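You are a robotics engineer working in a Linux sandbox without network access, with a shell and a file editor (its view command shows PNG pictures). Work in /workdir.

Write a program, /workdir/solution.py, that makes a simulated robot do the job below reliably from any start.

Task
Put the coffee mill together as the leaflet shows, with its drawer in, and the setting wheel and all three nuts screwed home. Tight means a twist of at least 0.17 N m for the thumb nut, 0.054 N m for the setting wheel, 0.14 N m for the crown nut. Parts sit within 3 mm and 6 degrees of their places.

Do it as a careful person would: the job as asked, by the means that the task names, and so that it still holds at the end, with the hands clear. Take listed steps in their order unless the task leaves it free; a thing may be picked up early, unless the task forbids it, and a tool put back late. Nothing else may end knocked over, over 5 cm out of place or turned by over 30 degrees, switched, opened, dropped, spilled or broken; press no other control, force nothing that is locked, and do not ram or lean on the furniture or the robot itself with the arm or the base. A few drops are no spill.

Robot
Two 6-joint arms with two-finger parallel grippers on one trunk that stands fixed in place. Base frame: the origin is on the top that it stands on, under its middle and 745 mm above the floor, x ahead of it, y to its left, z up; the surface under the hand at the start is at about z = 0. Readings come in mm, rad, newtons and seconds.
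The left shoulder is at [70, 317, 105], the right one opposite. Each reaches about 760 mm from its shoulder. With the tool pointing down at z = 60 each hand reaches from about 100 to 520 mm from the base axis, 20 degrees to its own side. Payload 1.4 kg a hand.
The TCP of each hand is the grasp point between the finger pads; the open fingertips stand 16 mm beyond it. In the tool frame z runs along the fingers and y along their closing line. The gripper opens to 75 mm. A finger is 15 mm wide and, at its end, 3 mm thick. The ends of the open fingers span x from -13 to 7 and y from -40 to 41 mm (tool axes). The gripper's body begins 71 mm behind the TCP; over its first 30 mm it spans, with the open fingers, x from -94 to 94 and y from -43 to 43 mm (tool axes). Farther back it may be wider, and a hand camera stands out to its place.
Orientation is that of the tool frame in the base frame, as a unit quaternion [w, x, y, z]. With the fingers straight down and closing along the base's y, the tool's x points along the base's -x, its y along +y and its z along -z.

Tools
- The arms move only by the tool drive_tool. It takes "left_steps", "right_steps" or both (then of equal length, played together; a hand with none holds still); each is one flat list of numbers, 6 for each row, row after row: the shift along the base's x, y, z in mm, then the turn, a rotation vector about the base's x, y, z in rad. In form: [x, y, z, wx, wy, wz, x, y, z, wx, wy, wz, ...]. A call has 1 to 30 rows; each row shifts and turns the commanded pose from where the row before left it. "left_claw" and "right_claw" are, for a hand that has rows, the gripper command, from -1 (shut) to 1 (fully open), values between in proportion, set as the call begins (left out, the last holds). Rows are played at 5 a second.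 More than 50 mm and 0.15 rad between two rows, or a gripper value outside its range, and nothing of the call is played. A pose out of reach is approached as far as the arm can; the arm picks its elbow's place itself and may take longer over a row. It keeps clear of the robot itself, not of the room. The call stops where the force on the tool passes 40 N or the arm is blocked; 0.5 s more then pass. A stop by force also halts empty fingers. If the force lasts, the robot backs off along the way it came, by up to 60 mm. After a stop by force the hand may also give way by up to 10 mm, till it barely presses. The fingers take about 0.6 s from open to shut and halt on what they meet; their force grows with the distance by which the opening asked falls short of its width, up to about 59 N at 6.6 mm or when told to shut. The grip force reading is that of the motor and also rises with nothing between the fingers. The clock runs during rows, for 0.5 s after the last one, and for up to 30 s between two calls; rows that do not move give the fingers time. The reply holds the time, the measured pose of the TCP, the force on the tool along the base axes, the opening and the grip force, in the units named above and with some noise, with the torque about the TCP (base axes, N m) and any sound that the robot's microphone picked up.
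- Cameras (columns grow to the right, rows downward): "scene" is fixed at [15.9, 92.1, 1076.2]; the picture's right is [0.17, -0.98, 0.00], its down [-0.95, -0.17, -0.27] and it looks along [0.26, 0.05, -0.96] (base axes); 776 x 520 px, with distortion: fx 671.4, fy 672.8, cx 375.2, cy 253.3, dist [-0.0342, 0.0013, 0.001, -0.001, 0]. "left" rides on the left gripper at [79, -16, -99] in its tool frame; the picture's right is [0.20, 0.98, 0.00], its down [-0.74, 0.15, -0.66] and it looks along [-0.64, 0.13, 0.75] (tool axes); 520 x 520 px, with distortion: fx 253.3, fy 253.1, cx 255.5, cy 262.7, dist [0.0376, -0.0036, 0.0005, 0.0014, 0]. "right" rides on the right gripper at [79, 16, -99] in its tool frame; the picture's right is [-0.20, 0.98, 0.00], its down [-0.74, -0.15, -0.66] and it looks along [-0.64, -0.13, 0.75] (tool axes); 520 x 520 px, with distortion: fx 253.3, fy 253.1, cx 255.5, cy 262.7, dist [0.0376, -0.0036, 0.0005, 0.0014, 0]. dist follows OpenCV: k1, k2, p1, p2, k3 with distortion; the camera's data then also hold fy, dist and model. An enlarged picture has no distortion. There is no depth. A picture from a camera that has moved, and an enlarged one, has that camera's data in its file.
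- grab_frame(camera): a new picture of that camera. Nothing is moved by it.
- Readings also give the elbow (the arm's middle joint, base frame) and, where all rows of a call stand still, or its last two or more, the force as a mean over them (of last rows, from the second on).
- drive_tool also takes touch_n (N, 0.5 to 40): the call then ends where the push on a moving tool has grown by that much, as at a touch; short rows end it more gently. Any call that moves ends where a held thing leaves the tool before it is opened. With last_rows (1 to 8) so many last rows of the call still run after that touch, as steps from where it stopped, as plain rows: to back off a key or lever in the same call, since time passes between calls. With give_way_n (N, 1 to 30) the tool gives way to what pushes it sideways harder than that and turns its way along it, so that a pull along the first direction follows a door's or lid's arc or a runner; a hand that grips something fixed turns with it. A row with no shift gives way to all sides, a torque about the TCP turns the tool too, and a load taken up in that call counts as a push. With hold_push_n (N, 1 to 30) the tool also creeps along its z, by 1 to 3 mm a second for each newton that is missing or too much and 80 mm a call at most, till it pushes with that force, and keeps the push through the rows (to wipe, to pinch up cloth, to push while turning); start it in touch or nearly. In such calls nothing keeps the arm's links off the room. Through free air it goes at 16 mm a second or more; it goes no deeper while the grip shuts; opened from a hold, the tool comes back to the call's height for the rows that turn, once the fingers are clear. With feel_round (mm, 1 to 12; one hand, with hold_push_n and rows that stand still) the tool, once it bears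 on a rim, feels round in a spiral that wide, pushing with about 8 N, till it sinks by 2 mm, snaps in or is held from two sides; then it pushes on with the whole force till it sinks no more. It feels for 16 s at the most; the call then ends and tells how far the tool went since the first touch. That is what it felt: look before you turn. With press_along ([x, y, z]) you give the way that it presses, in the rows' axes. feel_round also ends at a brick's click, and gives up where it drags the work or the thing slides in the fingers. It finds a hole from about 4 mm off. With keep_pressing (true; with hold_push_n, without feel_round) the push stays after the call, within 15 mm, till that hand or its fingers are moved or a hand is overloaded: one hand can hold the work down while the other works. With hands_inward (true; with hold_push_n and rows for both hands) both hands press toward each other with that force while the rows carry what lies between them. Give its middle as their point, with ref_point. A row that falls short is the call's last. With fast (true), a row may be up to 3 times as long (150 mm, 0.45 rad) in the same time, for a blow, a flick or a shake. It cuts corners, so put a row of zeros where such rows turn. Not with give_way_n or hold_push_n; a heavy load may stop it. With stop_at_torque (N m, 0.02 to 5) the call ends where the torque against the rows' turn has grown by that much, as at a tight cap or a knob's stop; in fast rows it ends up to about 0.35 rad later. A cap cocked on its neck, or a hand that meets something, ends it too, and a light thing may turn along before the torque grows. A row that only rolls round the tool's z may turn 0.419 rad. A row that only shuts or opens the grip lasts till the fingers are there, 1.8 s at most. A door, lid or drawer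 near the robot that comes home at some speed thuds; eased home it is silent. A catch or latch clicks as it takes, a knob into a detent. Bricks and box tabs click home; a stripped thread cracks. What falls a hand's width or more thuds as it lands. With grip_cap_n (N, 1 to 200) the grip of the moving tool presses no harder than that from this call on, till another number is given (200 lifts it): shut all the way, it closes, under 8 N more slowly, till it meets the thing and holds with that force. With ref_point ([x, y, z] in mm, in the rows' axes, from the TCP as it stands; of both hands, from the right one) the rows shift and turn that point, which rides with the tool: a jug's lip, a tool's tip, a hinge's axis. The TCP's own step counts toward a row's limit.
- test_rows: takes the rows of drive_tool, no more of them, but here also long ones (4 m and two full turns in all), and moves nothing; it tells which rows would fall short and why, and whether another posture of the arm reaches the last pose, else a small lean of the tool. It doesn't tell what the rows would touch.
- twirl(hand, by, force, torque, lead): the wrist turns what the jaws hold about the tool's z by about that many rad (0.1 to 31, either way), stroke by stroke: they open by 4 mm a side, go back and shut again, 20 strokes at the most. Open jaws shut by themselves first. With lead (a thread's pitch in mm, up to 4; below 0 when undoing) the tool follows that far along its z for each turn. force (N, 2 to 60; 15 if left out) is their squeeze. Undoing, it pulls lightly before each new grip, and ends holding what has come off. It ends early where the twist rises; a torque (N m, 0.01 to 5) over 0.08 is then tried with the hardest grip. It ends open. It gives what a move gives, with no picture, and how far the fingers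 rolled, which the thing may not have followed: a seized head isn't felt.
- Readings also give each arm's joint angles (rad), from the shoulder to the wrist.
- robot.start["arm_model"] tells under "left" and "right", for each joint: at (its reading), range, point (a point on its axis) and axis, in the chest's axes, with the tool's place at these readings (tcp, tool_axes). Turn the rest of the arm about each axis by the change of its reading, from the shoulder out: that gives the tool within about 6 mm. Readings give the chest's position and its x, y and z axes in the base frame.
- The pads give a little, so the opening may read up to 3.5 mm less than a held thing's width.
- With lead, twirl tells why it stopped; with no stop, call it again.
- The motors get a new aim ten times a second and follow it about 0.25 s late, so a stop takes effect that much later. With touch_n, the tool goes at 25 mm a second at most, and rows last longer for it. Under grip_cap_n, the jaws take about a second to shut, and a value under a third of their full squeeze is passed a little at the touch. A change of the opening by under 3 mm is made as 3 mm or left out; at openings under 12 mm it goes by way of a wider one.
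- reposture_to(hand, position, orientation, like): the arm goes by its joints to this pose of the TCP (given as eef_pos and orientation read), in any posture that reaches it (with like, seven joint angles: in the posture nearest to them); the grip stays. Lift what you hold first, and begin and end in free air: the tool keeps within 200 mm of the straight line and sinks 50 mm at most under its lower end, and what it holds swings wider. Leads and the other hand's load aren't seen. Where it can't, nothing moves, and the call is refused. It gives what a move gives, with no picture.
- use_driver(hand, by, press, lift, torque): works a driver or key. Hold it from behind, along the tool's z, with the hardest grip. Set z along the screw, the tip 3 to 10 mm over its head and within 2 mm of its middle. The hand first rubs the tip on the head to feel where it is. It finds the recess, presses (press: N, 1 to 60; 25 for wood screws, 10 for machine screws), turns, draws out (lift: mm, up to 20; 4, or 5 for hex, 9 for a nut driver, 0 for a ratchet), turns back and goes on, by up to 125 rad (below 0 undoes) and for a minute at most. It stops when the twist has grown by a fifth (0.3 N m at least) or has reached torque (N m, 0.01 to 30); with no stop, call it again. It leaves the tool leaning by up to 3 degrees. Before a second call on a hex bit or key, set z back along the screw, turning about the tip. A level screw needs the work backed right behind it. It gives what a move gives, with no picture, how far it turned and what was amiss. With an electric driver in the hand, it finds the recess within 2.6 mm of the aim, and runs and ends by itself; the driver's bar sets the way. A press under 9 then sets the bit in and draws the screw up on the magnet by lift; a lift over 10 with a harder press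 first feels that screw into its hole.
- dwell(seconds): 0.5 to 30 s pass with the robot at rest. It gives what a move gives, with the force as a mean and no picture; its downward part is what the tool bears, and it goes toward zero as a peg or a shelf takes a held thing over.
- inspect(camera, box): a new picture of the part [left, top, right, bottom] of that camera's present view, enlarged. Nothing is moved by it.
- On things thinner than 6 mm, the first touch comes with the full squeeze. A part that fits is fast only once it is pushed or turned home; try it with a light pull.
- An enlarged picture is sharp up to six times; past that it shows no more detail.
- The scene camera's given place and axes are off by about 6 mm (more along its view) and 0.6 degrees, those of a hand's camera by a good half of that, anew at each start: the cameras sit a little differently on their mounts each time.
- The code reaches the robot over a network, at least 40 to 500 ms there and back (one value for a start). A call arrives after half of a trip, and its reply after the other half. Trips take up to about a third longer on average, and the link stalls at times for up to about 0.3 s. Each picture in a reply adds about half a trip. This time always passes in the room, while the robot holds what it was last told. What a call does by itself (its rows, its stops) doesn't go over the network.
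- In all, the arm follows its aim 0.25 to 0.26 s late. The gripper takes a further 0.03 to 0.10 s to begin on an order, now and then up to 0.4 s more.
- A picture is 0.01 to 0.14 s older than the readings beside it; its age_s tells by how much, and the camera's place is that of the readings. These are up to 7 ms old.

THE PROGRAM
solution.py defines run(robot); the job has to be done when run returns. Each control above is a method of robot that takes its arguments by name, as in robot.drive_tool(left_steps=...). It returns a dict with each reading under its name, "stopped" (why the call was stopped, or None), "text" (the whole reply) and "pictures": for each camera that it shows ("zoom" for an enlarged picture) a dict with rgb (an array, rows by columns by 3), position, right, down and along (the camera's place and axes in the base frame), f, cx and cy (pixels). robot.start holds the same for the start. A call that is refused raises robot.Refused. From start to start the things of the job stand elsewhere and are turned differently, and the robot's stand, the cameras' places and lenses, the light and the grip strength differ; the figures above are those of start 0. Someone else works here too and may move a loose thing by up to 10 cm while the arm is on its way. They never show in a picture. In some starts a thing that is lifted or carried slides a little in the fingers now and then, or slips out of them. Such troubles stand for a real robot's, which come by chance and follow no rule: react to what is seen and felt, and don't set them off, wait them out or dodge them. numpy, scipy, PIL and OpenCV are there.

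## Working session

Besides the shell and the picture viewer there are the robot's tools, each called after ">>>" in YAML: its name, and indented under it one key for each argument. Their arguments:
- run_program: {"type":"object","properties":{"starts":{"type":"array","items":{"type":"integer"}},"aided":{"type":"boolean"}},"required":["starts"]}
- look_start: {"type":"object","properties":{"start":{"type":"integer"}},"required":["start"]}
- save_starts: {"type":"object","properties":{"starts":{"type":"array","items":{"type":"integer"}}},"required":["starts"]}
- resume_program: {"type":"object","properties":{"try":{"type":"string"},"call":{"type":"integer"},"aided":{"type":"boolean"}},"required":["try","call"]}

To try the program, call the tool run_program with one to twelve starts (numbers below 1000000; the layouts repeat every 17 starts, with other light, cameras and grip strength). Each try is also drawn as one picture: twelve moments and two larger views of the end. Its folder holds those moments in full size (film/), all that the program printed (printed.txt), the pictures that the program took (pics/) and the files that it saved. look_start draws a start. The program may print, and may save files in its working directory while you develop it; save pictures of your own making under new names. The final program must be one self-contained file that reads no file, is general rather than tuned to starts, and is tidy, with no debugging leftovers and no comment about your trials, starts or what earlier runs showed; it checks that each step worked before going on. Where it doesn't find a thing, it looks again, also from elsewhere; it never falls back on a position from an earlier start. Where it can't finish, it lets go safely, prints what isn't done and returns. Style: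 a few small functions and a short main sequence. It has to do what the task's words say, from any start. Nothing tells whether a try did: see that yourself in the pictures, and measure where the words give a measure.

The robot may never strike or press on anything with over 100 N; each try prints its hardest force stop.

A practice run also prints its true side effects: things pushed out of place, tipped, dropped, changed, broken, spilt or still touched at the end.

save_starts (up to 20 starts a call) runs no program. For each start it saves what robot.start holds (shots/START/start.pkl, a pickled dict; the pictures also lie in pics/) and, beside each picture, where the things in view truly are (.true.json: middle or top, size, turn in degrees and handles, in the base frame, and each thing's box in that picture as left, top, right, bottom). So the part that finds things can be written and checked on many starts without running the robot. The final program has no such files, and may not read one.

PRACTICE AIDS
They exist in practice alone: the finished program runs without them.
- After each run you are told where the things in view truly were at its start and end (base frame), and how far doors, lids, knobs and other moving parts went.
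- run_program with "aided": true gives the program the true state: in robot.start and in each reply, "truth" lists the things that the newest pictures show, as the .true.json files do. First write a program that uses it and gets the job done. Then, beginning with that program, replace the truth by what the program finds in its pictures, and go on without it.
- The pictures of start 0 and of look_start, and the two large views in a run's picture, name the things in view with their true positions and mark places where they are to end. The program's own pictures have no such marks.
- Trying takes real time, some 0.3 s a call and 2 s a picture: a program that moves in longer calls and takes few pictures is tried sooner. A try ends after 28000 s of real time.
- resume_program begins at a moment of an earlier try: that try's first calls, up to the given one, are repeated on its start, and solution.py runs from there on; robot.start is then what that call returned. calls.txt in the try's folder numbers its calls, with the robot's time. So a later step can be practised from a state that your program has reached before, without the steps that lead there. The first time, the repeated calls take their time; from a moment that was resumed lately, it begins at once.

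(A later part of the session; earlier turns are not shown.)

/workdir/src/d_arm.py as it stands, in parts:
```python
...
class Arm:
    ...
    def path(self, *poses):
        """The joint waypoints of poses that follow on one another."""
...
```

```bash
cd /workdir && cat src/j_fitting.py
```

```text
# ---------------------------------------------------------------- putting parts on the mill, while the other hand watches

class Fitting(Handling):
    def watch(self, arm, target):
        """Takes a hand to where its camera sees a point of the mill from another side than the working hand's."""
        camera, worker = self.cameras[arm], self.other(arm)
        target, wide, low = apply(self.box.pose, target), self.relief(40), self.relief(21)
        across, outline, now = unit(target - self.cameras[worker].pose()[:3, 3]), hand_points(FULL_OPENING), arm.pose()
        stands = [now] + [at(*arm.foot, 0, bearing) @ pointing(reach, 0, 190, spin, lean) for bearing in range(-70, 71, 10)
                          for reach in range(220, 421, 50) for spin in range(-90, 91, 15) for lean in (30, 45)]
        around = target + np.vstack([np.eye(3), -np.eye(3), np.zeros(3)]) * 18
        hidden = View(camera.picture, camera.given @ camera.mount).hidden(
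            np.vstack([apply(inv(stand), around) for stand in stands]), [fingers(FULL_OPENING)]).reshape(len(stands), -1)

        def cost(stand):
            eye = stand @ camera.given
            ray = target - eye[:3, 3]
            heading, aside = np.degrees(np.arctan2(ray[1], ray[0])), np.degrees(np.arccos(unit(ray) @ eye[:3, 2]))
            return (80 * abs(unit(ray) @ across) + 0.1 * norm(ray) + 5 * max(aside - 28, 0)
                    + 3 * max(28 - abs(wrap(heading - yaw_of(self.box.pose), 180)), 0)
                    + 0.1 * arm.spin(stand) + min(0.3 * norm((stand - now)[:3, 3]), 12))

        def is_free(stand):
            points = apply(stand, outline)
            return (wide.depth(points) < -15 and norm(points[:, :2] - target[:2]).min() > 130
                    and arm.solve(stand) is not None and self.clearance(arm, arm.route(stand, low)) > room)

        room = np.clip(self.clearance(arm, [arm.joints()]) - 10, TIGHT, ROOM)
        order = np.argsort([cost(stand) for stand in stands] + 10 * hidden.sum(1))
        stand = next((stands[k] for k in order if is_free(stands[k])), now)
        if stand is not now:
            arm.travel(arm.route(stand, low), opening=FULL_OPENING)
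        self.sight(arm, self.box)
        self.skew = np.eye(4)

    def both_look(self, arm, points, load, reach):
        """Takes a picture of some points with either hand, and lines both up on the mill, the working hand and its load."""
        watcher = self.other(arm)
        own = self.cameras[arm].look(points, least=100)
        side = self.cameras[watcher].look(apply(inv(self.skew), points), least=110)
        side.pose = self.skew @ side.pose
        hand, mill = sum(load, arm.meshes()[0]), self.mill()
        self.box.pose = slide(side, mill, self.box.pose, reach, [hand, *self.hands()])
        stand, shifts = mill.moved(self.box.pose), np.mgrid[-6:7, -6:7, -5:6].reshape(3, -1).T * reach / 6
        score = (own.match(*own.contour(stand, [hand, *self.hands()], 9), shifts, 3)
                 + side.match(*side.contour(hand, [stand, *watcher.meshes()], 9), -shifts, 3))
        shift = at(*shifts[score.argmax()])
        self.box.pose, side.pose = shift @ self.box.pose, shift @ side.pose
        return own, side

    def fit_mill(self, arm, views, part, guess, *loose):
        """Fits a part, the mill and some loose parts of it to both hands' views. Returns the part's pose on the mill."""
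        box = Guess(self.mill(part, *loose), self.box.pose, [1.5, 1.5, 1, 0.3, 0.3, 1.5])
        box.first = upright(box.pose)
        mates = [Guess(mate.mesh, self.box.pose @ mate.place, [0.5, 0.5, 0.5, 0.3, 0.3, 3]) for mate in loose]
        fit(views, [guess, box, *mates], self.others(part, self.box), (12, 6, 4, 3))
        if box.support < 0.48:
            raise Trouble("the mill isn't where it was")
        self.skew, self.box.pose = views[1].pose @ inv(self.cameras[self.other(arm)].pose()), box.pose
        for mate, found in zip(loose, mates):
            if found.support > 0.5 and mate.is_home(inv(box.pose) @ found.pose):
                mate.settle(inv(box.pose) @ found.pose)
        return inv(box.pose) @ guess.pose

    def compare(self, around=None):
        """Looks at the held part and the mill with both hands, closely where points of the mill are given.

        Returns the part's pose in the box's frame.
        """
        arm, part = self.holder, self.load
        for again in (False, True):
            held = self.held()
            load = part.mesh.moved(held.pose)
            points = np.vstack([load.points, apply(self.box.pose, self.mill().points if around is None else around)])
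            views = self.both_look(arm, points, [load], 9 if around is None or again else 4)
            seen = self.fit_mill(arm, views, part, held, *([part.mate] if part.mate and around is not None else []))
            if held.support > 0.58 or again:
                break
            self.check_hold()
        self.hold, part.pose = inv(held.pose) @ arm.pose(), held.pose
        return seen

    def centred(self, place, height):
        """A place of the held part, moved to a height and onto the axis of its mate."""
        part, place = self.load, at(z=height - place[2, 3]) @ place
        if part.mate and (part.kind != "bridge" or height > 141):
            place[:2, 3] = part.mate.place[:2, 3]
        return place

    def steer(self, place, around, way=DOWN, tolerance=0.8):
        """Brings the held part to a place in the box's frame; it is to go on a way from there."""
        for attempt in range(4):
            seen = self.compare(around if attempt else None)
            place = self.centred(place, place[2, 3])
            if self.load.symmetry == ROUND:
                place = at(*place[:3, 3], yaw_of(seen))
            miss = gap(place, seen)
            if attempt and norm(np.cross(miss[:3], way)) < tolerance and abs(miss[:3] @ way) < 3.5 and norm(miss[3:]) < 0.02:
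                return seen
            self.holder.aim(self.box.pose @ place @ self.hold, self.box.pose[:3, :3] @ way, tolerance - 0.1, inv(self.hold))
        return self.compare(around)

    def present(self, place):
        """Brings the held part over its place, in line with it. Returns where it is, and the points to look at."""
        arm, part, over = self.holder, self.load, self.load.over(place)
        goal = self.box.pose @ over @ self.hold
        outline = apply(self.box.pose @ over, [*apply(self.hold, hand_points(arm.opening())), *part.mesh.points, (0, 0, 0)])
        above = max(self.relief(10, part).depth(outline) + 12, 8)
        self.move(arm, arm.over(goal, above))
        self.watch(self.other(arm), over[:3, 3])
        self.check_hold()
        if above > 20:
            self.compare()
            arm.glide(self.box.pose @ at(z=above - 8) @ over @ self.hold)
            arm.glide(self.box.pose @ at(z=6) @ over @ self.hold)
        around = apply(over, part.mesh.points * [1, 1, 0] - [0, 0, 20])
        return self.steer(over, around), around

    def peck(self, spot, lift):
        """Lifts the held part off what it has caught on and sets it down on a spot, a few times or till it sinks in."""
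        arm = self.holder
        for _ in range(3):
            held = arm.pose() @ inv(self.hold)
            if held[2, 3] < spot[2, 3] - 1.2:
                break
            tool = nudge(held, 0.6 * gap(held, spot) * [1, 1, 0, 1, 1, 1]) @ self.hold
            lifted, down = arm.path(at(z=lift) @ tool, tool)
            arm.follow([lifted, *arm.backed_off(lifted), down], stride=7)

    def rub(self, spot, round_, push, most):
        """Leans on the held part by so much more, and moves it to and fro over a ledge: toward a spot, then across."""
        arm, held = self.holder, self.holder.pose() @ inv(self.hold)
        miss = gap(held, spot) * [1, 1, 0, 1, 1, 1]
        twist = np.radians(min(4 + 4 * round_, 20) if self.load.kind in ("hopper", "crank") else 1 + round_ / 5)
        along = np.degrees(np.arctan2(miss[1], miss[0])) + 25 * max(round_ - 1, 0)
        for heading, first in ((along, miss / 2 - [0, 0, push, 0, 0, 0]), (along + 90, np.zeros(6))):
            step = np.r_[min(8 + 2 * round_, most) * at(yaw=heading)[:3, 0], 0, 0, twist]
            start = arm.pose() @ inv(self.hold)
            if start[2, 3] > held[2, 3] - 1.2:
                arm.follow(arm.path(*[nudge(start, first + way * step) @ self.hold for way in (1, -1, 0)]), stride=5)

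    def swing_out(self, seen):
        """Swings the held pillar's foot outward on its stud, so that it passes the hopper's rim."""
        pivot = self.box.pose @ at(*seen[:3, 3] + [0, 0, 150])
        self.holder.glide(pivot @ pitch(-1.5 * np.sign(seen[0, 3])) @ inv(pivot) @ self.holder.pose())

    def lower(self, place, seen, around):
        """Lowers the held part toward its place; where it catches it is pecked or rubbed.

        Returns where it has got to, and whether it is stuck high on a shaft.
        """
        part, end, stalls = self.load, place[2, 3] + self.load.grip.drop, 0
        aimed = lowest = seen[2, 3]
        while (height := seen[2, 3]) > max(end + 1.5, place[2, 3] + 2.3 * (stalls > 3)):
            if stalls > 9 and part.is_captive(height):
                break
            if stalls > 12:
                raise Trouble(f"the {part.name} doesn't go down")
            ledge = max((entry for entry in part.entries if entry < height + 1.2), default=-99)
            miss = gap(seen, self.centred(place, height)) * [1, 1, 0, 1, 1, part.symmetry > ROUND]
            if height - aimed < 3 + (stalls > 2) * 4 or not stalls and height > ledge + 1.2:
                bottom = max(end - 2, height - 20, ledge - 5 if height < ledge + 7 else ledge + 3) - stalls
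                if part.kind == "pillar" and bottom < 108 <= aimed:
                    self.swing_out(seen)
                self.holder.glide(self.box.pose @ at(z=bottom - aimed) @ nudge(seen, 0.5 * miss) @ self.hold, stride=10)
                aimed = bottom
            elif part.wants_rubbing(height, stalls):
                push, most = 2 * (height - aimed < 9), 22 if part.is_captive(height) and height > 100 else 11
                self.rub(self.box.pose @ nudge(seen, miss), stalls, push, most)
                aimed -= push
            else:
                aside = 0.5 * np.sqrt(max(stalls - 2, 0)) * at(yaw=137 * stalls)[:3, 0]
                wiggle = wrap(yaw_of(place) - yaw_of(seen) + (0, 0, 11, -11)[stalls % 4]) * (part.kind == "ring")
                self.peck(self.box.pose @ at(*aside) @ nudge(seen, miss) @ at(yaw=wiggle), height - aimed + 7)
            seen = self.compare(around)
            stalls, lowest = stalls + 1 if seen[2, 3] > lowest - 1 else 0, min(lowest, seen[2, 3])
        if height - aimed > 7:
            self.holder.shift(z=height - aimed - 5)
        return seen, stalls > 9 and height > 100

    def put_down(self, place, seen, around):
        """Lowers the held part to its place and lets go; a threaded one stays in the fingers.

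        One that is stuck is nudged to and fro with the open fingers, so that it falls by its weight.
        """
        arm, part = self.holder, self.load
        seen, is_stuck = self.lower(place, seen, around)
        part.pose = self.holder = None
        if part.thread:
            return part.settle(seen)
        self.release(arm, part.grip)
        if is_stuck:
            arm.follow(arm.path(*[arm.pose() @ at(y=y) for y in (14, -14, 0)]), stride=3)
        part.place = at(*place[:3, 3], yaw_of(seen))
        arm.rise(45)

    def examine(self, arm, part):
        """Looks where a part sits on the mill, or has stuck on its way there. Returns whether it is seen."""
        way = [nudge(part.place, gap(part.place, part.over(part.place)) * share) for share in np.linspace(0, 1, 40)]
        for places in (way[:1], way):
            points = [apply(self.box.pose @ place, part.mesh.points) for place in (at(z=-20) @ places[0], places[-1])]
            views, others = self.both_look(arm, np.vstack(points), [], 6), self.others(part)
            start = max((self.box.pose @ place for place in places),
                        key=lambda pose: sum(view.score(part.mesh.moved(pose), others) for view in views))
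            guess = Guess(part.mesh, start, [1.5, 1.5, 2, 3, 3, 3])
            seen = self.fit_mill(arm, views, part, guess)
            if guess.support > 0.5:
                part.settle(seen)
                return True
        return False

    def push_in(self, depths):
        """Slides the held drawer on till it is home, and lets go."""
        arm, drawer = self.holder, self.drawer
        inward, start, stand = self.box.pose[:3, :3] @ [0, 1, 0], arm.pose(), self.box.pose
        for depth in depths:
            arm.glide(at(*inward * depth) @ at(z=-min(depth / 50, 2)) @ start, stride=12)
            seen = self.compare(self.box.mesh.points)
            if seen[1, 3] > drawer.home[1, 3] - 0.2:
                break
            if seen[1, 3] < drawer.home[1, 3] - 5 and gap(stand, self.box.pose)[:3] @ inward > 7:
                raise Trouble("the drawer pushes the box away")
        self.release(arm, drawer.grip)
        drawer.place, drawer.pose = seen, None
        arm.shift(*inward * -15 + [0, 0, 40])

    def slide_in(self):
        """Takes the drawer by its knob and puts it into the box. Returns the arm."""
        drawer = self.drawer
        arm, over = self.holder or self.nearest(drawer.pose), drawer.over(drawer.home)
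        before = at(0, -18, 8) @ over
        if not self.holder:
            def hold_at(pose):
                return next(self.holds(arm, drawer.grip, pose, relief), None)

            relief = self.relief(6, drawer)
            if hold_at(drawer.pose) is None:
                self.put_aside(arm, drawer, DRAWER_WALL, at(), lambda spot: arm.spin(spot @ drawer.grip.hold(90, 25))
                               + abs(arm.distance(spot) - 260) + 2 * max(330 - norm(gap(spot, self.box.pose)[:2]), 0),
                               lambda spot: hold_at(spot) is not None)
            self.make_way(arm, before)
            if hold_at(drawer.pose) is None:
                raise Trouble("the drawer's knob is out of reach")
            self.take(arm, drawer, hold_at(drawer.pose), drawer.grip)
        self.move(arm, self.box.pose @ before @ self.hold, self.box.pose[:3, :3] @ [0, 1, 0])
        self.watch(self.other(arm), [0, -90, 40])
        self.check_hold()
        self.steer(over, block(-66, 66, -85, 0, 0, 62).points, (0, 1, 0))
        self.push_in((16, 24, 60, 100, 116, 121, 127))
        return arm

    def make_way(self, arm, before):
        """Stands the box where an arm can slide the drawer in, from a place before it."""
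        hold, relief = self.drawer.grip.hold(90, 25), self.relief(12, self.box, self.drawer)
        ends = [at(z=-8) @ before @ hold, self.drawer.home @ hold]
        outline = np.vstack([apply(ends[0], hand_points(35)), apply(at(z=-8) @ before, self.drawer.mesh.points)])

        def cost(stand):
            return sum(3 * max(arm.spin(stand @ end) - 55, 0) + 2 * max(abs(arm.distance(stand @ end) - 310) - 90, 0)
                       for end in ends)

        self.move_box(cost, lambda stand: relief.depth(apply(stand, outline)) < -2
                      and arm.reaches(*[stand @ end for end in ends]))

    def drawer_gap(self, arm):
        """Looks how far the drawer stands out of the box."""
        self.sight(arm, self.box)
        drawer, others = self.drawer, self.others(self.drawer, self.box)
        view = self.cameras[arm].look(apply(self.box.pose, block(-66, 66, -110, -20, 0, 62).points))
        mill, found = self.mill(drawer), []
        stand = slide(view, mill, self.box.pose, 4, others)
        scores = [view.score(drawer.mesh.moved(stand @ at(0, -out) @ drawer.home), [mill.moved(stand), *others])
                  for out in range(40)]
        for out in {0, 4, np.argmax(scores)}:
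            start, box = stand @ at(0, -out) @ drawer.home, Guess(mill, stand, [2, 2, 1, 0.2, 0.2, 1])
            guess = fit([view], [Guess(drawer.mesh, start, [1, 2, 0.5, 0.3, 0.3, 1], start[:3, :3]), box], others, (8, 4, 3))
            found.append((guess.support, drawer.home[1, 3] - (inv(box.pose) @ guess.pose)[1, 3]))
        return max(found)[1]

    def close_drawer(self):
        """Pushes the drawer home with the shut fingertips, if it has crept out."""
        facing = max(self.arms, key=lambda arm: unit(self.box.pose[:2, 3] - arm.foot) @ self.box.pose[:2, 1])
        for allowed in (1.8, 2.2, 2.6, 3):
            spin = np.clip(wrap(yaw_of(self.box.pose) + 90 - facing.bearing(self.box.pose)), -75, 75)
            self.overlook(facing, self.box.pose @ self.drawer.home, spin, height=170)
            if (out := self.drawer_gap(facing)) < allowed:
                self.drawer.place = at(0, -max(out, 0)) @ self.drawer.home
                return
            relief, pose = self.relief(3, self.drawer), self.box.pose @ self.drawer.home
            arm, hold = next(((arm, hold) for arm in (facing, self.other(facing))
                              for hold in self.holds(arm, DRAWER_PUSH, pose, relief)
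                              if arm.reaches(pose @ at(0, -out - 10) @ hold)), (None, None))
            if not arm:
                raise Trouble("the drawer's knob is out of reach")
            self.approach(arm, self.box, self.drawer.home @ at(0, -out - 10) @ hold, 0, 70)
            start = arm.pose()
            arm.glide(self.box.pose @ self.drawer.home @ at(0, 11) @ hold, stride=4)
            arm.follow(arm.path(start, arm.over(start, 60)), onward=True)
        raise Trouble("the drawer doesn't stay shut")
```

```bash
cd /workdir && cat src/f_parts.py src/i_handling.py
```

```text
# ---------------------------------------------------------------- the job

class Grip:
    """How a kind of part is taken.

    point: where the fingertips take it; width: their opening there, below 0 where they are spread inside it;
    headings: those the tool may have in the part's frame; leans: those of the tool, the best first;
    drop: how far over its place it is let go; lane: the heading in the box's frame that keeps the fingers off the
    studs, and its leeway; wall: the radius and the slant of a round wall that is pinched, and how far that turns it.
    """

    def __init__(self, point, width, headings=range(0, 360, ROUND), leans=(15, 20, 25), drop=1, lane=(0, 90), wall=(0, 0, 0)):
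        self.point, self.width, self.headings, self.leans = point, width, headings, leans
        self.drop, self.lane, self.wall = drop, lane, wall
        loose = max(width + 10, wall[1])
        self.open, self.loose, self.shut = (min(loose + 6, FULL_OPENING), loose, 0) if width > 0 else (12, 20, 8 - width)

    def fits(self, opening):
        """Whether the fingers' opening tells that they hold the part."""
        return abs(opening - abs(self.width) + 1.5) < min(abs(self.width) / 2, 3.5)

    def hold(self, heading, lean):
        """The tool's pose in the frame of the part."""
        spot = at(*self.point, heading) @ at(0, self.wall[0], 0.06 * min(abs(lean), 25)) @ roll(-self.wall[1])
        return spot @ pointing(0, 0, 0, 0, lean) @ inv(FINGERTIPS)

    def keeps_lane(self, tool):
        return abs(wrap(heading_of(tool) - self.lane[0], 180)) <= self.lane[1]


FINGERTIPS = at(1.5, 0, 10.7)
GRIPS = {"box": Grip((0, 0, 57), -30, (90, 270), (0, 10, 20)),
         "drawer": Grip((0, -22, 19), 18, (90,), (25, 15)),
         "seat": Grip((0, 0, 4.5), 62, (0, 180), (10, 20), 6),
         "ring": Grip((0, 0, 14), 52, leans=(12, 18), drop=-0.3, lane=(0, 16)),
         "spindle": Grip((0, 0, 46), 10, lane=(90, 45)),
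         "hopper": Grip((0, 0, 23), 5, drop=0.3, lane=(0, 20), wall=(35.4, 26.5, 4)),
         "pillar": Grip((0, 0, 40), 14, drop=12),
         "bridge": Grip((0, 0, 3), 20, (0, 180), (15, 20, 25, 30, 35)),
         "nut": Grip((0, 0, 8), 25, leans=(20, 25), drop=5.5),
         "washer": Grip((0, 0, 2.5), 22, (75, 90, 105, 255, 270, 285), drop=6),
         "wheel": Grip((0, 0, 6.5), 34, leans=(20, 25), drop=5),
         "crank": Grip((0, 0, 5), 20, (0, 180), (20, 25, 30)),
         "crown": Grip((0, 0, 8.5), 21, leans=(20, 25), drop=6)}
SQUARE = Grip((0, 0, 149.5), 7, (0, 90, 180, 270))
KNOB = Grip((76.2, 0, 27), 24)
DRAWER_WALL = Grip((37.9, 50, 20), 4, (90, 270), (10, 20))
DRAWER_PUSH = Grip((0, -31, 19), 0, leans=(15, 25, 5))

# lead: mm a turn. push: how far (mm) the hand leans on the part as it runs down, which keeps the spindle from turning
# along; press: the same in newtons for tightening. It is tight when it resists with a twist (N m) over some steps
# (degrees).
Thread = namedtuple("Thread", "lead push press twist steps step")
# The heights at which a part can catch on the studs and on the spindle.
STUD_LEDGES, SPINDLE_LEDGES = [137.5, 122], [162, 151.5, 142.4]


class Part:
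    """A thing on the table, at `pose`, or on the mill, at `place` in the box's frame.

    home: where it belongs there; entries: the heights at which it may catch on its way; mate: what it is centred on;
    origin: where it was taken from; rests: the ways in which it can lie on the table, upright first.
    """

    def __init__(self, name, kind, home=None, entries=(), mate=None, thread=None):
        self.name, self.kind, self.mesh, self.grip = name, kind, MESHES[kind], GRIPS.get(kind)
        self.symmetry = SYMMETRY.get(kind, ROUND)
        self.home, self.entries, self.mate, self.thread = home, entries, mate, thread
        self.pose = self.place = self.origin = None
        self.rests = [at(z=-apply(tumble, self.mesh.points)[:, 2].min()) @ tumble for tumble in [at(), *TUMBLES.get(kind, [])]]

    def turned(self, pose):
        """The poses in which the part looks the same as in a pose."""
        return [pose @ at(yaw=yaw) for yaw in range(0, 360, self.symmetry)]

    def rest_at(self, pose):
        """The way of lying that is nearest to a pose."""
        if tilt_of(pose) < 45:
            return self.rests[0]
        return max((way for rest in self.rests for way in self.turned(rest)), key=lambda way: way[2, :3] @ pose[2, :3])

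    def symmetry_at(self, rest):
        return 360 if 45 < tilt_of(rest) < 175 else self.symmetry

    def grip_at(self, pose):
        """How the part is taken where it lies. A fallen one is gripped across, at any lean, the steepest first."""
        if tilt_of(pose) < 45:
            return self.grip
        grip = KNOB if self.kind == "crank" else self.grip
        slopes = {heading: abs((pose @ at(yaw=heading))[2, 1]) for heading in range(0, 360, ROUND)}
        return Grip(np.subtract(grip.point, (0, 0, 1.5)), grip.width,
                    [heading for heading in slopes if slopes[heading] < min(slopes.values()) + 0.05],
                    sorted(range(-175, 181, 5), key=lambda lean: abs(abs(lean) - tilt_of(pose))))

    def levels(self):
        """The heights at which it can rest: on the table, on a board or on its props."""
        return [0] if self.home is None else [0, 8, 22 if self.kind == "spindle" else 16]

    def is_home(self, place):
        """Whether the part sits at its place; the drawer may lack a last push."""
        return norm(gap(self.home, place)[:3]) < (10 if self.kind == "drawer" else 2.5) and tilt_of(place) < 5

    def settle(self, seen):
        """Takes note of where the part sits on the mill; what its seat fixes is known better than it is seen."""
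        if not self.thread and not self.is_home(seen):
            self.place = seen
            return
        off = gap(self.home, seen @ at(z=70 * (self.kind == "spindle")))[:2]
        play = {"drawer": 10, "seat": 0.7, "spindle": 2.4}.get(self.kind, 1.5 if self.mate else 0.3)
        x, y = self.home[:2, 3] + off * min(1, play / (norm(off) + 1e-9))
        self.place = at(x, y, (seen if self.thread else self.home)[2, 3], yaw_of(seen))

    def is_captive(self, height):
        """Whether the part is so far on its way that it can't stray."""
        return height < (135 if self.kind == "bridge" else self.entries[0] - 2.5)

    def wants_rubbing(self, height, stalls):
        """Whether the part, caught at a height for some tries, is to be rubbed. The loose spindle would just tilt along."""
        if self.kind == "bridge":
            return min(abs(height - ledge) for ledge in STUD_LEDGES) < 2 and stalls != 6
        return stalls % 4 != 3 if self.is_captive(height) else height > 100 and stalls > 2 and stalls % 2 == 1

    def over(self, place):
        """Where the part is lined up before it goes to a place."""
        return at(0, -112, 3) @ place if self.kind == "drawer" else at(z=self.entries[0] + 5 - place[2, 3]) @ place


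def parts_in_order():
    seat = Part("burr seat", "seat", at(z=62), [*STUD_LEDGES, 70])
    ring = Part("burr ring", "ring", at(z=67), [71, 69], seat)
    spindle = Part("spindle", "spindle", at(z=69), [77], seat)
    wheel = Part("setting wheel", "wheel", at(z=127.7), SPINDLE_LEDGES, spindle, Thread(1.5, 10, 24, 0.11, 3, 12))
    crank = Part("crank", "crank", at(z=142.4), SPINDLE_LEDGES[:2], wheel)
    return [Part("drawer", "drawer", at(0, -60, 10)), seat, ring, spindle,
            Part("hopper", "hopper", at(z=81), [88, 84], ring),
            Part("first pillar", "pillar", at(-50, 0, 67), STUD_LEDGES),
            Part("second pillar", "pillar", at(50, 0, 67), STUD_LEDGES),
            Part("bridge", "bridge", at(z=117.7), SPINDLE_LEDGES + STUD_LEDGES, spindle),
            Part("first thumb nut", "nut", at(-50, 0, 123.7), STUD_LEDGES[:1], thread=Thread(1, 0, 0, 0.3, 2, 3)),
            Part("second thumb nut", "nut", at(50, 0, 123.7), STUD_LEDGES[:1], thread=Thread(1, 0, 0, 0.3, 2, 3)),
            Part("thrust washer", "washer", at(z=123.7), SPINDLE_LEDGES, spindle),
            wheel, crank,
            Part("crown nut", "crown", at(z=151.4), SPINDLE_LEDGES[:1], crank, Thread(1, 10, 0, 0.36, 2, 4))]


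# ---------------------------------------------------------------- taking things up and putting them down

class Handling(Lookout):
    def holds(self, arm, grip, pose, relief, more_leans=()):
        """The ways in which an arm can take a part that lies at a pose, the best first."""
        outline = hand_points(max(grip.open, grip.shut))
        for lean in (*grip.leans, *more_leans):
            holds = [grip.hold(heading, lean) for heading in grip.headings]
            for hold in sorted(holds, key=lambda hold: arm.spin(pose @ hold)):
                if relief.depth(apply(pose @ hold, outline)) < 6 and arm.gets_down_to(pose @ hold, 45):
                    yield hold

    def approach(self, arm, thing, hold, opening, above=45):
        """Brings a hand down to a pose in the frame of a thing, looking at the thing on the way."""
        self.move(arm, arm.over(thing.pose @ hold, above), opening=opening)
        self.sight(arm, thing)
        arm.aim(arm.over(thing.pose @ hold, above - 10), tolerance=2)
        self.sight(arm, thing, 5)
        waypoints = arm.path(*[arm.over(thing.pose @ hold, z) for z in np.linspace(above - 12, 0, 4)])
        arm.follow(arm.backed_off(waypoints[0]) + waypoints[1:], stride=25)
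        arm.land(thing.pose @ hold)

    def grasp(self, arm, part, hold, grip, above=45):
        """Grips a part; hold is the tool's pose in the part's frame. Fingers that miss it try deeper, or less deep
        where they have met something wider."""
        self.approach(arm, part, hold, grip.open, above)
        if not grip.fits(opening := arm.grip(grip.shut)):
            arm.grip(grip.open)
            arm.glide(at(z=3 if opening > abs(grip.width) else -3) @ arm.pose())
            if not grip.fits(arm.grip(grip.shut)):
                arm.grip(grip.open)
                raise Trouble(f"the fingers missed the {part.name}")
        carried = inv(arm.pose()) @ part.pose @ at(yaw=grip.wall[2])
        self.holder, self.load, self.grip = arm, part, grip
        self.hold = inv(at(0, -(carried @ hold @ FINGERTIPS)[1, 3]) @ carried)

    def take(self, arm, part, hold, grip):
        self.grasp(arm, part, hold, grip)
        part.origin = part.pose
        arm.shift(z=30)
        self.check_hold()

    def release(self, arm, grip):
        arm.grip(grip.loose)
        self.holder = None

    def set_down(self, spot):
        """Sets the held part down on a spot."""
        arm = self.holder
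        self.move(arm, at(z=22) @ spot @ self.hold)
        self.check_hold()
        arm.aim(at(z=15) @ spot @ self.hold)
        arm.glide(spot @ self.hold, stride=6)
        arm.land(at(z=1) @ spot @ self.hold, force=7)
        self.load.pose = spot
        self.release(arm, self.grip)
        arm.rise(50)

    def held(self, pose=None):
        """A guess of where the held part is."""
        if not self.grip.fits(self.holder.opening()):
            raise Trouble(f"the {self.load.name} has slipped")
        tool = self.holder.pose()
        return Guess(self.load.mesh, tool @ inv(self.hold) if pose is None else pose, [1.5, 0.7, 1.5, 1, 3, 2], tool[:3, :3])

    def check_hold(self):
        """Looks how the held part lies between the fingers, where it may have slid or swung."""
        part, tool, others = self.load, self.holder.pose(), self.others(self.load)
        pose = self.held().pose
        view = self.cameras[self.holder].look(apply(pose, part.mesh.points), 12)
        pivot = tool @ at(z=10)
        for swings in ([0], range(-30, 31, 5)):
            swung = [pivot @ pitch(swing) @ inv(pivot) @ pose for swing in swings]
            starts = [pose] + [slide(view, part.mesh, start, 10, others, tool @ roll(90)) for start in swung]
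            guess = best_of(fit([view], [self.held(start)], others, (14, 7, 4, 3)) for start in starts)
            if guess.support > 0.65:
                break
        if guess.support < 0.45:
            raise Trouble(f"the {part.name} isn't seen between the fingers")
        self.hold, part.pose = inv(guess.pose) @ tool, guess.pose

    def free_spots(self, part, rest, cost):
        """The stands on the bare table, beside and between the boards, where a part can lie in a way; the cheapest first."""
        x, y = np.mean([board.pose[:2, 3] for board in self.boards], 0)
        wide, outline = self.relief(24, part), apply(rest, part.mesh.points)

        def is_free(points):
            return points[:, 0].max() < x + 150 and abs(points[:, 1] - y).max() < 550 and not wide.under(points).any()

        spots = starmap(at, product(range(120, 400, 15), range(-600, 720, 15), [0], range(0, 360, 30)))
        return sorted((spot for spot in spots if is_free(apply(spot, outline))), key=cost)[:3000]

    def put_aside(self, arm, part, grip, rest, cost, suits):
        """Lays a part in a way on a cheap, free spot that suits. Returns whether there is one for this arm."""
        relief, outline, spots = self.relief(6, part), hand_points(grip.open), None
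        for hold in self.holds(arm, grip, part.pose, relief, (5, 35, -5, -15, -25)):
            way = min(part.turned(rest), key=lambda way: round((way @ hold)[2, 2], 3))
            lift = max(-apply(way @ hold, outline)[:, 2].min(), 0)
            if lift > 9 or not LEANS[0] < lean_of(way @ hold) < LEANS[1]:
                continue
            spots = spots or self.free_spots(part, rest, cost)
            for spot in spots:
                tool = at(z=lift) @ spot @ way @ hold
                if (arm.spin(tool) < 100 and relief.depth(apply(tool, outline)) < 1 and arm.gets_down_to(tool, 30)
                        and suits(spot @ way)):
                    self.take(arm, part, hold, grip)
                    self.set_down(at(z=lift) @ spot @ way)
                    part.pose = spot @ way
                    return True
        return False

    def box_holds(self, stand, relief):
        """The arms and holds with which the box can be slid to a stand."""
        poses = [nudge(self.box.pose, gap(self.box.pose, stand) * share) for share in np.linspace(1, 0, 7)]
        foot = np.mgrid[-72:73:12, -87:70:12, 0:1].reshape(3, -1).T
        if any(relief.under(apply(pose, foot)).any() for pose in poses[:-2]):
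            return
        for lean in self.box.grip.leans:
            for arm in sorted(self.arms, key=lambda arm: arm.distance(stand)):
                for heading in self.box.grip.headings:
                    hold = self.box.grip.hold(heading, lean)
                    if arm.reaches(*[pose @ hold for pose in poses[::2]]):
                        yield arm, hold

    def move_box(self, cost, suits):
        """Brings the box to a cheap stand that suits, in up to three slides."""
        stands = [at(x, y, 0, yaw) for x in range(170, 340, 15) for y in range(-180, 181, 15) for yaw in range(0, 360, 10)]
        costs, relief = np.array([cost(stand) for stand in stands]), self.relief(12, self.box)
        for _ in range(3):
            now = cost(self.box.pose) if suits(self.box.pose) else np.inf
            ways = np.array([norm(stand[:2, 3] - self.box.pose[:2, 3]) + abs(wrap(yaw_of(stand) - yaw_of(self.box.pose)))
                             for stand in stands])
            better = (stands[k] for k in np.argsort(costs + 0.15 * ways) if costs[k] < now - 40)
            way = next(((stand, *way) for stand in better if suits(stand) for way in self.box_holds(stand, relief)), None)
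            if way is None:
                break
            self.slide_box(*way)

    def slide_box(self, stand, arm, hold):
        """Slides the box with the fingers spread in its hole."""
        self.withdraw(self.other(arm))
        self.grasp(arm, self.box, hold, self.box.grip, 95)
        self.holder = None
        step, hold = gap(self.box.pose, stand) * [1, 1, 0, 0, 0, 1], inv(self.box.pose) @ at(z=-6) @ arm.pose()
        arm.follow(arm.path(*[nudge(self.box.pose, step * k / 8) @ hold for k in range(1, 9)]), stride=15)
        goal = arm.forward(arm.aimed)[0]
        for _ in range(3):
            miss = gap(arm.pose(), goal) * [1, 1, 0, 1, 1, 1]
            arm.follow(arm.path(nudge(arm.forward(arm.aimed)[0], 0.7 * miss)), stride=15, onward=True)
        arm.follow([arm.joints()], onward=True)
        moved = arm.pose() @ inv(hold)
        self.box.pose = at(*moved[:2, 3], 0, yaw_of(moved))
        arm.grip(10)
        arm.rise(100)
        self.sight(arm, self.box)
```

```bash
cd /workdir && cat src/k_screwing.py && cat dev/off.py
```

```text
# ---------------------------------------------------------------- screwing

class Screwing(Fitting):
    def grip_at(self, arm, part, spin):
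        """The tool's pose on a threaded part on the mill, turned by so much from the way that the arm points."""
        axis = self.box.pose @ part.place
        return at(*axis[:3, 3], arm.bearing(axis)) @ part.grip.hold(spin, 20)

    def sweep(self, arm, part):
        """The least and the most spin with which an arm can grip a threaded part."""
        most = 45 if self.holds_crank(self.other(arm)) else 75
        spins = [spin for spin in np.arange(-most, most + 1, 7.5) if arm.reaches(self.grip_at(arm, part, spin))]
        if len(spins) < 6:
            raise Trouble(f"the {arm.side} hand can't turn the {part.name}")
        return spins[0], spins[-1]

    def room(self, arm, part):
        """How far the hand can still turn a part clockwise."""
        return wrap(heading_of(arm.pose()) - arm.bearing(self.box.pose @ part.place)) - self.sweep(arm, part)[0]

    def arc(self, arm, part, start, angles, push=0):
        """The waypoints that turn a gripped part clockwise by the angles, from a pose of the tool."""
        centre = (self.box.pose @ part.place)[:3, 3]
        centre += start[:3, 1] * ((start[:3, 3] - centre) @ start[:3, 1])
        return arm.path(*[at(*centre, -angle) @ at(*-centre) @ at(z=-push) @ start for angle in angles])

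    def regrip(self, arm, part, spin=90):
        """Takes a new grip on a threaded part, at the start of a stroke if no spin is given."""
        if arm.opening() < part.grip.width + 5:
            arm.grip(part.grip.open)
        self.sight(arm, self.box, 6)
        spin = np.clip(spin, *self.sweep(arm, part))
        swing = wrap(heading_of(arm.pose()) - heading_of(self.grip_at(arm, part, spin)))
        if abs(swing) > 10:
            arm.follow(self.arc(arm, part, arm.pose(), np.linspace(0, swing, 12)[1:]))
            self.sight(arm, self.box, 6)
        hold = self.grip_at(arm, part, spin)
        for _ in range(3):
            if norm(gap(arm.pose(), hold)[:3]) > 2:
                arm.glide(hold)
        if not part.grip.fits(arm.grip(0)):
            raise Trouble(f"the fingers missed the {part.name}")

    def wind(self, arm, part):
        """Turns the gripped part by a stroke. Returns if it resisted; if not, the hand has gone back open."""
        start, angles = arm.pose(), np.arange(0, max(self.room(arm, part), 0) + 4, 7.5)
        stopped = arm.follow(self.arc(arm, part, start, angles, part.thread.push), stop_at_torque=0.25)
        part.place = at(z=part.thread.lead * wrap(heading_of(arm.pose()) - heading_of(start)) / 360) @ part.place
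        if not stopped:
            back = self.arc(arm, part, start, [*angles[::-3], 0])
            if part.thread.push:
                arm.follow(back[:1], onward=True)
            arm.follow(back, onward=True, fast=True, opening=part.grip.open)
        return bool(stopped)

    def tighten(self, arm, part):
        """Presses on the gripped part and turns it on in small steps. Returns if the twist came up and stayed."""
        thread, start, room = part.thread, arm.pose(), self.room(arm, part)
        arm.aimed, angle, push, twists = arm.joints(), 0, 0, [0] * thread.steps
        while angle < room and np.mean(twists[-thread.steps:]) < thread.twist:
            while thread.press and push < 70 and (lack := thread.press - arm.reading("force")[2]) > 0:
                push += np.clip(lack, 2, 12)
                if arm.follow(self.arc(arm, part, start, [angle], push), stride=5, onward=True):
                    return False
            angle += thread.step
            if arm.follow(self.arc(arm, part, start, angle - np.array([2, 1, 0]) * thread.step / 3, push), onward=True):
                return False
            twists.append(min(arm.reading("wrist_torque")[2], 1.5 * thread.twist))
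            if angle > 4 * thread.step and np.mean(twists[-3:]) < thread.twist / 2:
                break
        arm.follow(self.arc(arm, part, start, [angle - thread.step / 2]), stride=10, onward=True)
        return np.mean(twists[-thread.steps:]) >= thread.twist

    def screw_home(self, arm, part):
        """Screws a gripped part home stroke by stroke, and lets go."""
        home, helper = part.home[2, 3], self.other(arm)
        for stroke in range(45):
            if part.place[2, 3] < home - 0.4 or self.wind(arm, part):
                if part.kind == "crown" and part.place[2, 3] < home + 1 and not self.holds_crank(helper):
                    self.hold_crank(helper, part)
                elif self.tighten(arm, part):
                    break
                part.place[2, 3] = max(part.place[2, 3], home - 0.2)
            elif stroke % 6 == 5 and not self.holds_crank(helper):
                reckoned = part.place[2, 3]
                self.examine(arm, part)
                if part.place[2, 3] < reckoned + 1.5:
                    part.place[2, 3] = reckoned
            self.regrip(arm, part)
        else:
            raise Trouble(f"the {part.name} doesn't get tight")
        self.release(arm, part.grip)
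        arm.rise(30)
        if self.holds_crank(helper):
            helper.grip(50)
            helper.glide(helper.pose() @ at(z=-70))
            self.watch(helper, part.home[:3, 3])

    def turn_crank(self, arm, crown, goal, tolerance, back=180):
        """Turns the crank to a yaw on the mill by the seated crown nut: clockwise, or back by so much at the most."""
        for _ in range(10):
            self.sight(self.other(arm), self.box, 6)
            self.sight(arm, self.box, 6)
            angle = np.clip((yaw_of(self.crank.place) - goal + back) % 360 - back, -110, 110)
            if abs(angle) < tolerance:
                return
            self.regrip(arm, crown, angle / 2)
            arm.follow(self.arc(arm, crown, arm.pose(), np.linspace(0, angle, 8)))
            self.release(arm, crown.grip)
        raise Trouble("the crank doesn't turn with the crown nut")

    def holds_crank(self, arm):
        return KNOB.fits(arm.opening()) and arm.reading("grip_force") > 10

    def hold_crank(self, helper, crown):
        """Turns the crank toward a hand, which takes its knob from the side so that the spindle can't turn."""
        arm, hold = self.other(helper), KNOB.hold(180, 65)
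        self.release(arm, crown.grip)
        self.turn_crank(arm, crown, helper.bearing(self.box.pose) + 180 - yaw_of(self.box.pose), 20, 20)
        self.regrip(arm, crown, 0)
        self.release(arm, crown.grip)
        helper.travel(self.route(helper, self.box.pose @ self.crank.place @ hold @ at(z=-60)), opening=50)
        self.sight(helper, self.box, 6)
        hold = self.box.pose @ self.crank.place @ hold
        helper.aim(hold @ at(z=-40), hold[:3, 2], 2)
        helper.land(hold)
        if not KNOB.fits(helper.grip(0)):
            raise Trouble("the fingers missed the crank's knob")

    def set_square(self, arm):
        """Pinches the spindle's square, which turns its flats in line with the box's sides."""
        hold = min((self.box.pose @ SQUARE.hold(heading, 20) for heading in SQUARE.headings), key=arm.spin)
        self.move(arm, at(z=25) @ hold, opening=25)
        hold = inv(self.box.pose) @ hold
        for yaw in (0, 30, 0, -30):
            self.sight(arm, self.box, 6)
            arm.aim(self.box.pose @ at(yaw=yaw) @ hold, tolerance=2)
            surplus = arm.grip(0) - SQUARE.width + 1
            if abs(surplus) < 0.8 and yaw:
                arm.glide(self.box.pose @ hold)
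            arm.grip(25)
            if abs(surplus) < 0.8:
                arm.shift(z=25)
                return
            hold = at(z=2 * np.sign(surplus)) @ hold
        raise Trouble("the spindle's square can't be turned in line")
import os; os.environ['OPENBLAS_NUM_THREADS']='1'
import sys,re; sys.path.insert(0,'/workdir/dev')
from lib import *
import lib
def state(run,tag):
    w,n=pickle.load(open(glob.glob(f'/workdir/runs/{run}*')[0]+f'/state_{tag}.pkl','rb'))
    for p,q in zip(w.parts+[w.box]+w.boards,parts_in_order()+[Part('box','box')]+[Part('board','board')]*2): p.__dict__.update({k:v for k,v in q.__dict__.items() if k not in('pose','place','mate','origin')})
    return w,n
def view(run,n):
    v=load(run,n); v.pose=pickle.load(open(glob.glob(f'/workdir/runs/{run}*')[0]+f'/my/{n:04d}.pose','rb')); return v
if __name__=='__main__':
  for s in range(136,148):
    run=f'051_start{s}'; w,n=state(run,'cal')
    L=[re.search(r'board \[([\d, ]+)\] \(([-\d.]+),([-\d.]+),[-\d.]+ yaw ([-\d.]+)',l) for l in open(f'runs/{run}/out.txt') if 'found' in l and 'board' in l and 'NOT' not in l]
    for p in w.parts: p.pose=None
    o=''
    for k in (0,1):
        T=at(float(L[k][2]),float(L[k][3]),0,float(L[k][4])); v=view(run,int(L[k+2][1])); w.link.readings.update(v.p['read']); b=w.boards[k]; fin=b.pose
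        for first in (T,T@at(yaw=90)):
            g=w.locate(v,b,[first,first@at(yaw=90)],35); o+=f' | {g.support:.2f} {gap(fin,g.pose)[:2].round()} {wrap(yaw_of(g.pose)-yaw_of(fin),180):.0f}'
    print(s,o,flush=True)
def raw(run,call):
    """the zoom picture of a call of an unlogged run, with its given pose"""
    d=glob.glob(f'/workdir/runs/{run}*')[0]
    ins=[int(l.split()[0]) for l in open(d+'/calls.txt') if l.split()[3]=='inspect']
    P=sorted(glob.glob(d+'/pics/*_zoom.png'),key=lambda p:int(re.search(r'(\d+)_zoom',p)[1]))
    p=P[ins.index(call)]; j=json.load(open(p[:-3]+'json')); j['rgb']=cv2.imread(p)[...,::-1].copy()
    return View(j,Camera.pose_of(j))
```

```bash
cd /workdir && python - <<'E'
import sys; sys.path.insert(0,'dev')
from ed import *
help(sub)
E
cat dev/ed.py; cat dev/lib.py | head -40; ls runs/058_start181/*.pkl; nproc
```

```text
Help on function sub in module ed:

sub(f, a, b, n=1)

def sub(f,a,b,n=1):
    f='/workdir/'+f; s=open(f).read(); assert s.count(a)>=1,(f,a); assert n!=1 or s.count(a)==1,(f,a,s.count(a)); open(f,'w').write(s.replace(a,b))
def cut(f,a,b,new):
    f='/workdir/'+f; s=open(f).read(); i=s.index(a); j=s.index(b,i) if b else len(s); open(f,'w').write(s[:i]+new+s[j:])
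import glob as _g
for _f in sorted(_g.glob('/workdir/src/*.py')): exec(compile(open(_f).read(),_f,'exec'))
import pickle,json,glob,sys,os
np.set_printoptions(precision=2,suppress=True,linewidth=200)
def load(run,n):
    d=glob.glob(f'/workdir/runs/{run}*')[0]
    p=pickle.load(open(f'{d}/my/{n:04d}.pkl','rb')); p['rgb']=cv2.imread(f'{d}/my/{n:04d}.jpg')[...,::-1].copy()
    v=View(p,Camera.pose_of(p)); v.p=p; v.name=f'{run[:3]}/{n}'; return v
def draw(v,meshes,others=(),im=None,col=(0,255,255),spacing=5):
    im=v.rgb[...,::-1].copy() if im is None else im
    for m in meshes:
        P,_=v.contour(m,[o for o in list(meshes)+list(others) if o is not m],spacing)
        for u in v.pixels(P): cv2.circle(im,tuple(int(x) for x in np.rint(u*16)),10,col,-1,cv2.LINE_AA,4)
    return im
def mont(name,g,cols=3):
    H=max(i.shape[0] for i in g); W=max(i.shape[1] for i in g)
    g=[np.pad(i,((0,H-i.shape[0]),(0,W-i.shape[1]),(0,0))) for i in g]
    while len(g)%cols: g.append(np.zeros_like(g[0]))
    cv2.imwrite(f'/workdir/v/{name}.png',np.vstack([np.hstack(g[i:i+cols]) for i in range(0,len(g),cols)]))
def show(T): return f"({T[0,3]:.1f},{T[1,3]:.1f},{T[2,3]:.1f} yaw {yaw_of(T):.1f} tilt {tilt_of(T):.1f})"
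def g6(e): return np.r_[e[:3],np.degrees(e[3:])].round(2)
runs/058_start181/state_bridge.pkl
runs/058_start181/state_burr_ring.pkl
runs/058_start181/state_burr_seat.pkl
runs/058_start181/state_cal.pkl
runs/058_start181/state_drawer.pkl
runs/058_start181/state_first_pillar.pkl
runs/058_start181/state_first_thumb_nut.pkl
runs/058_start181/state_hopper.pkl
runs/058_start181/state_second_pillar.pkl
runs/058_start181/state_second_thumb_nut.pkl
runs/058_start181/state_spindle.pkl
2
```

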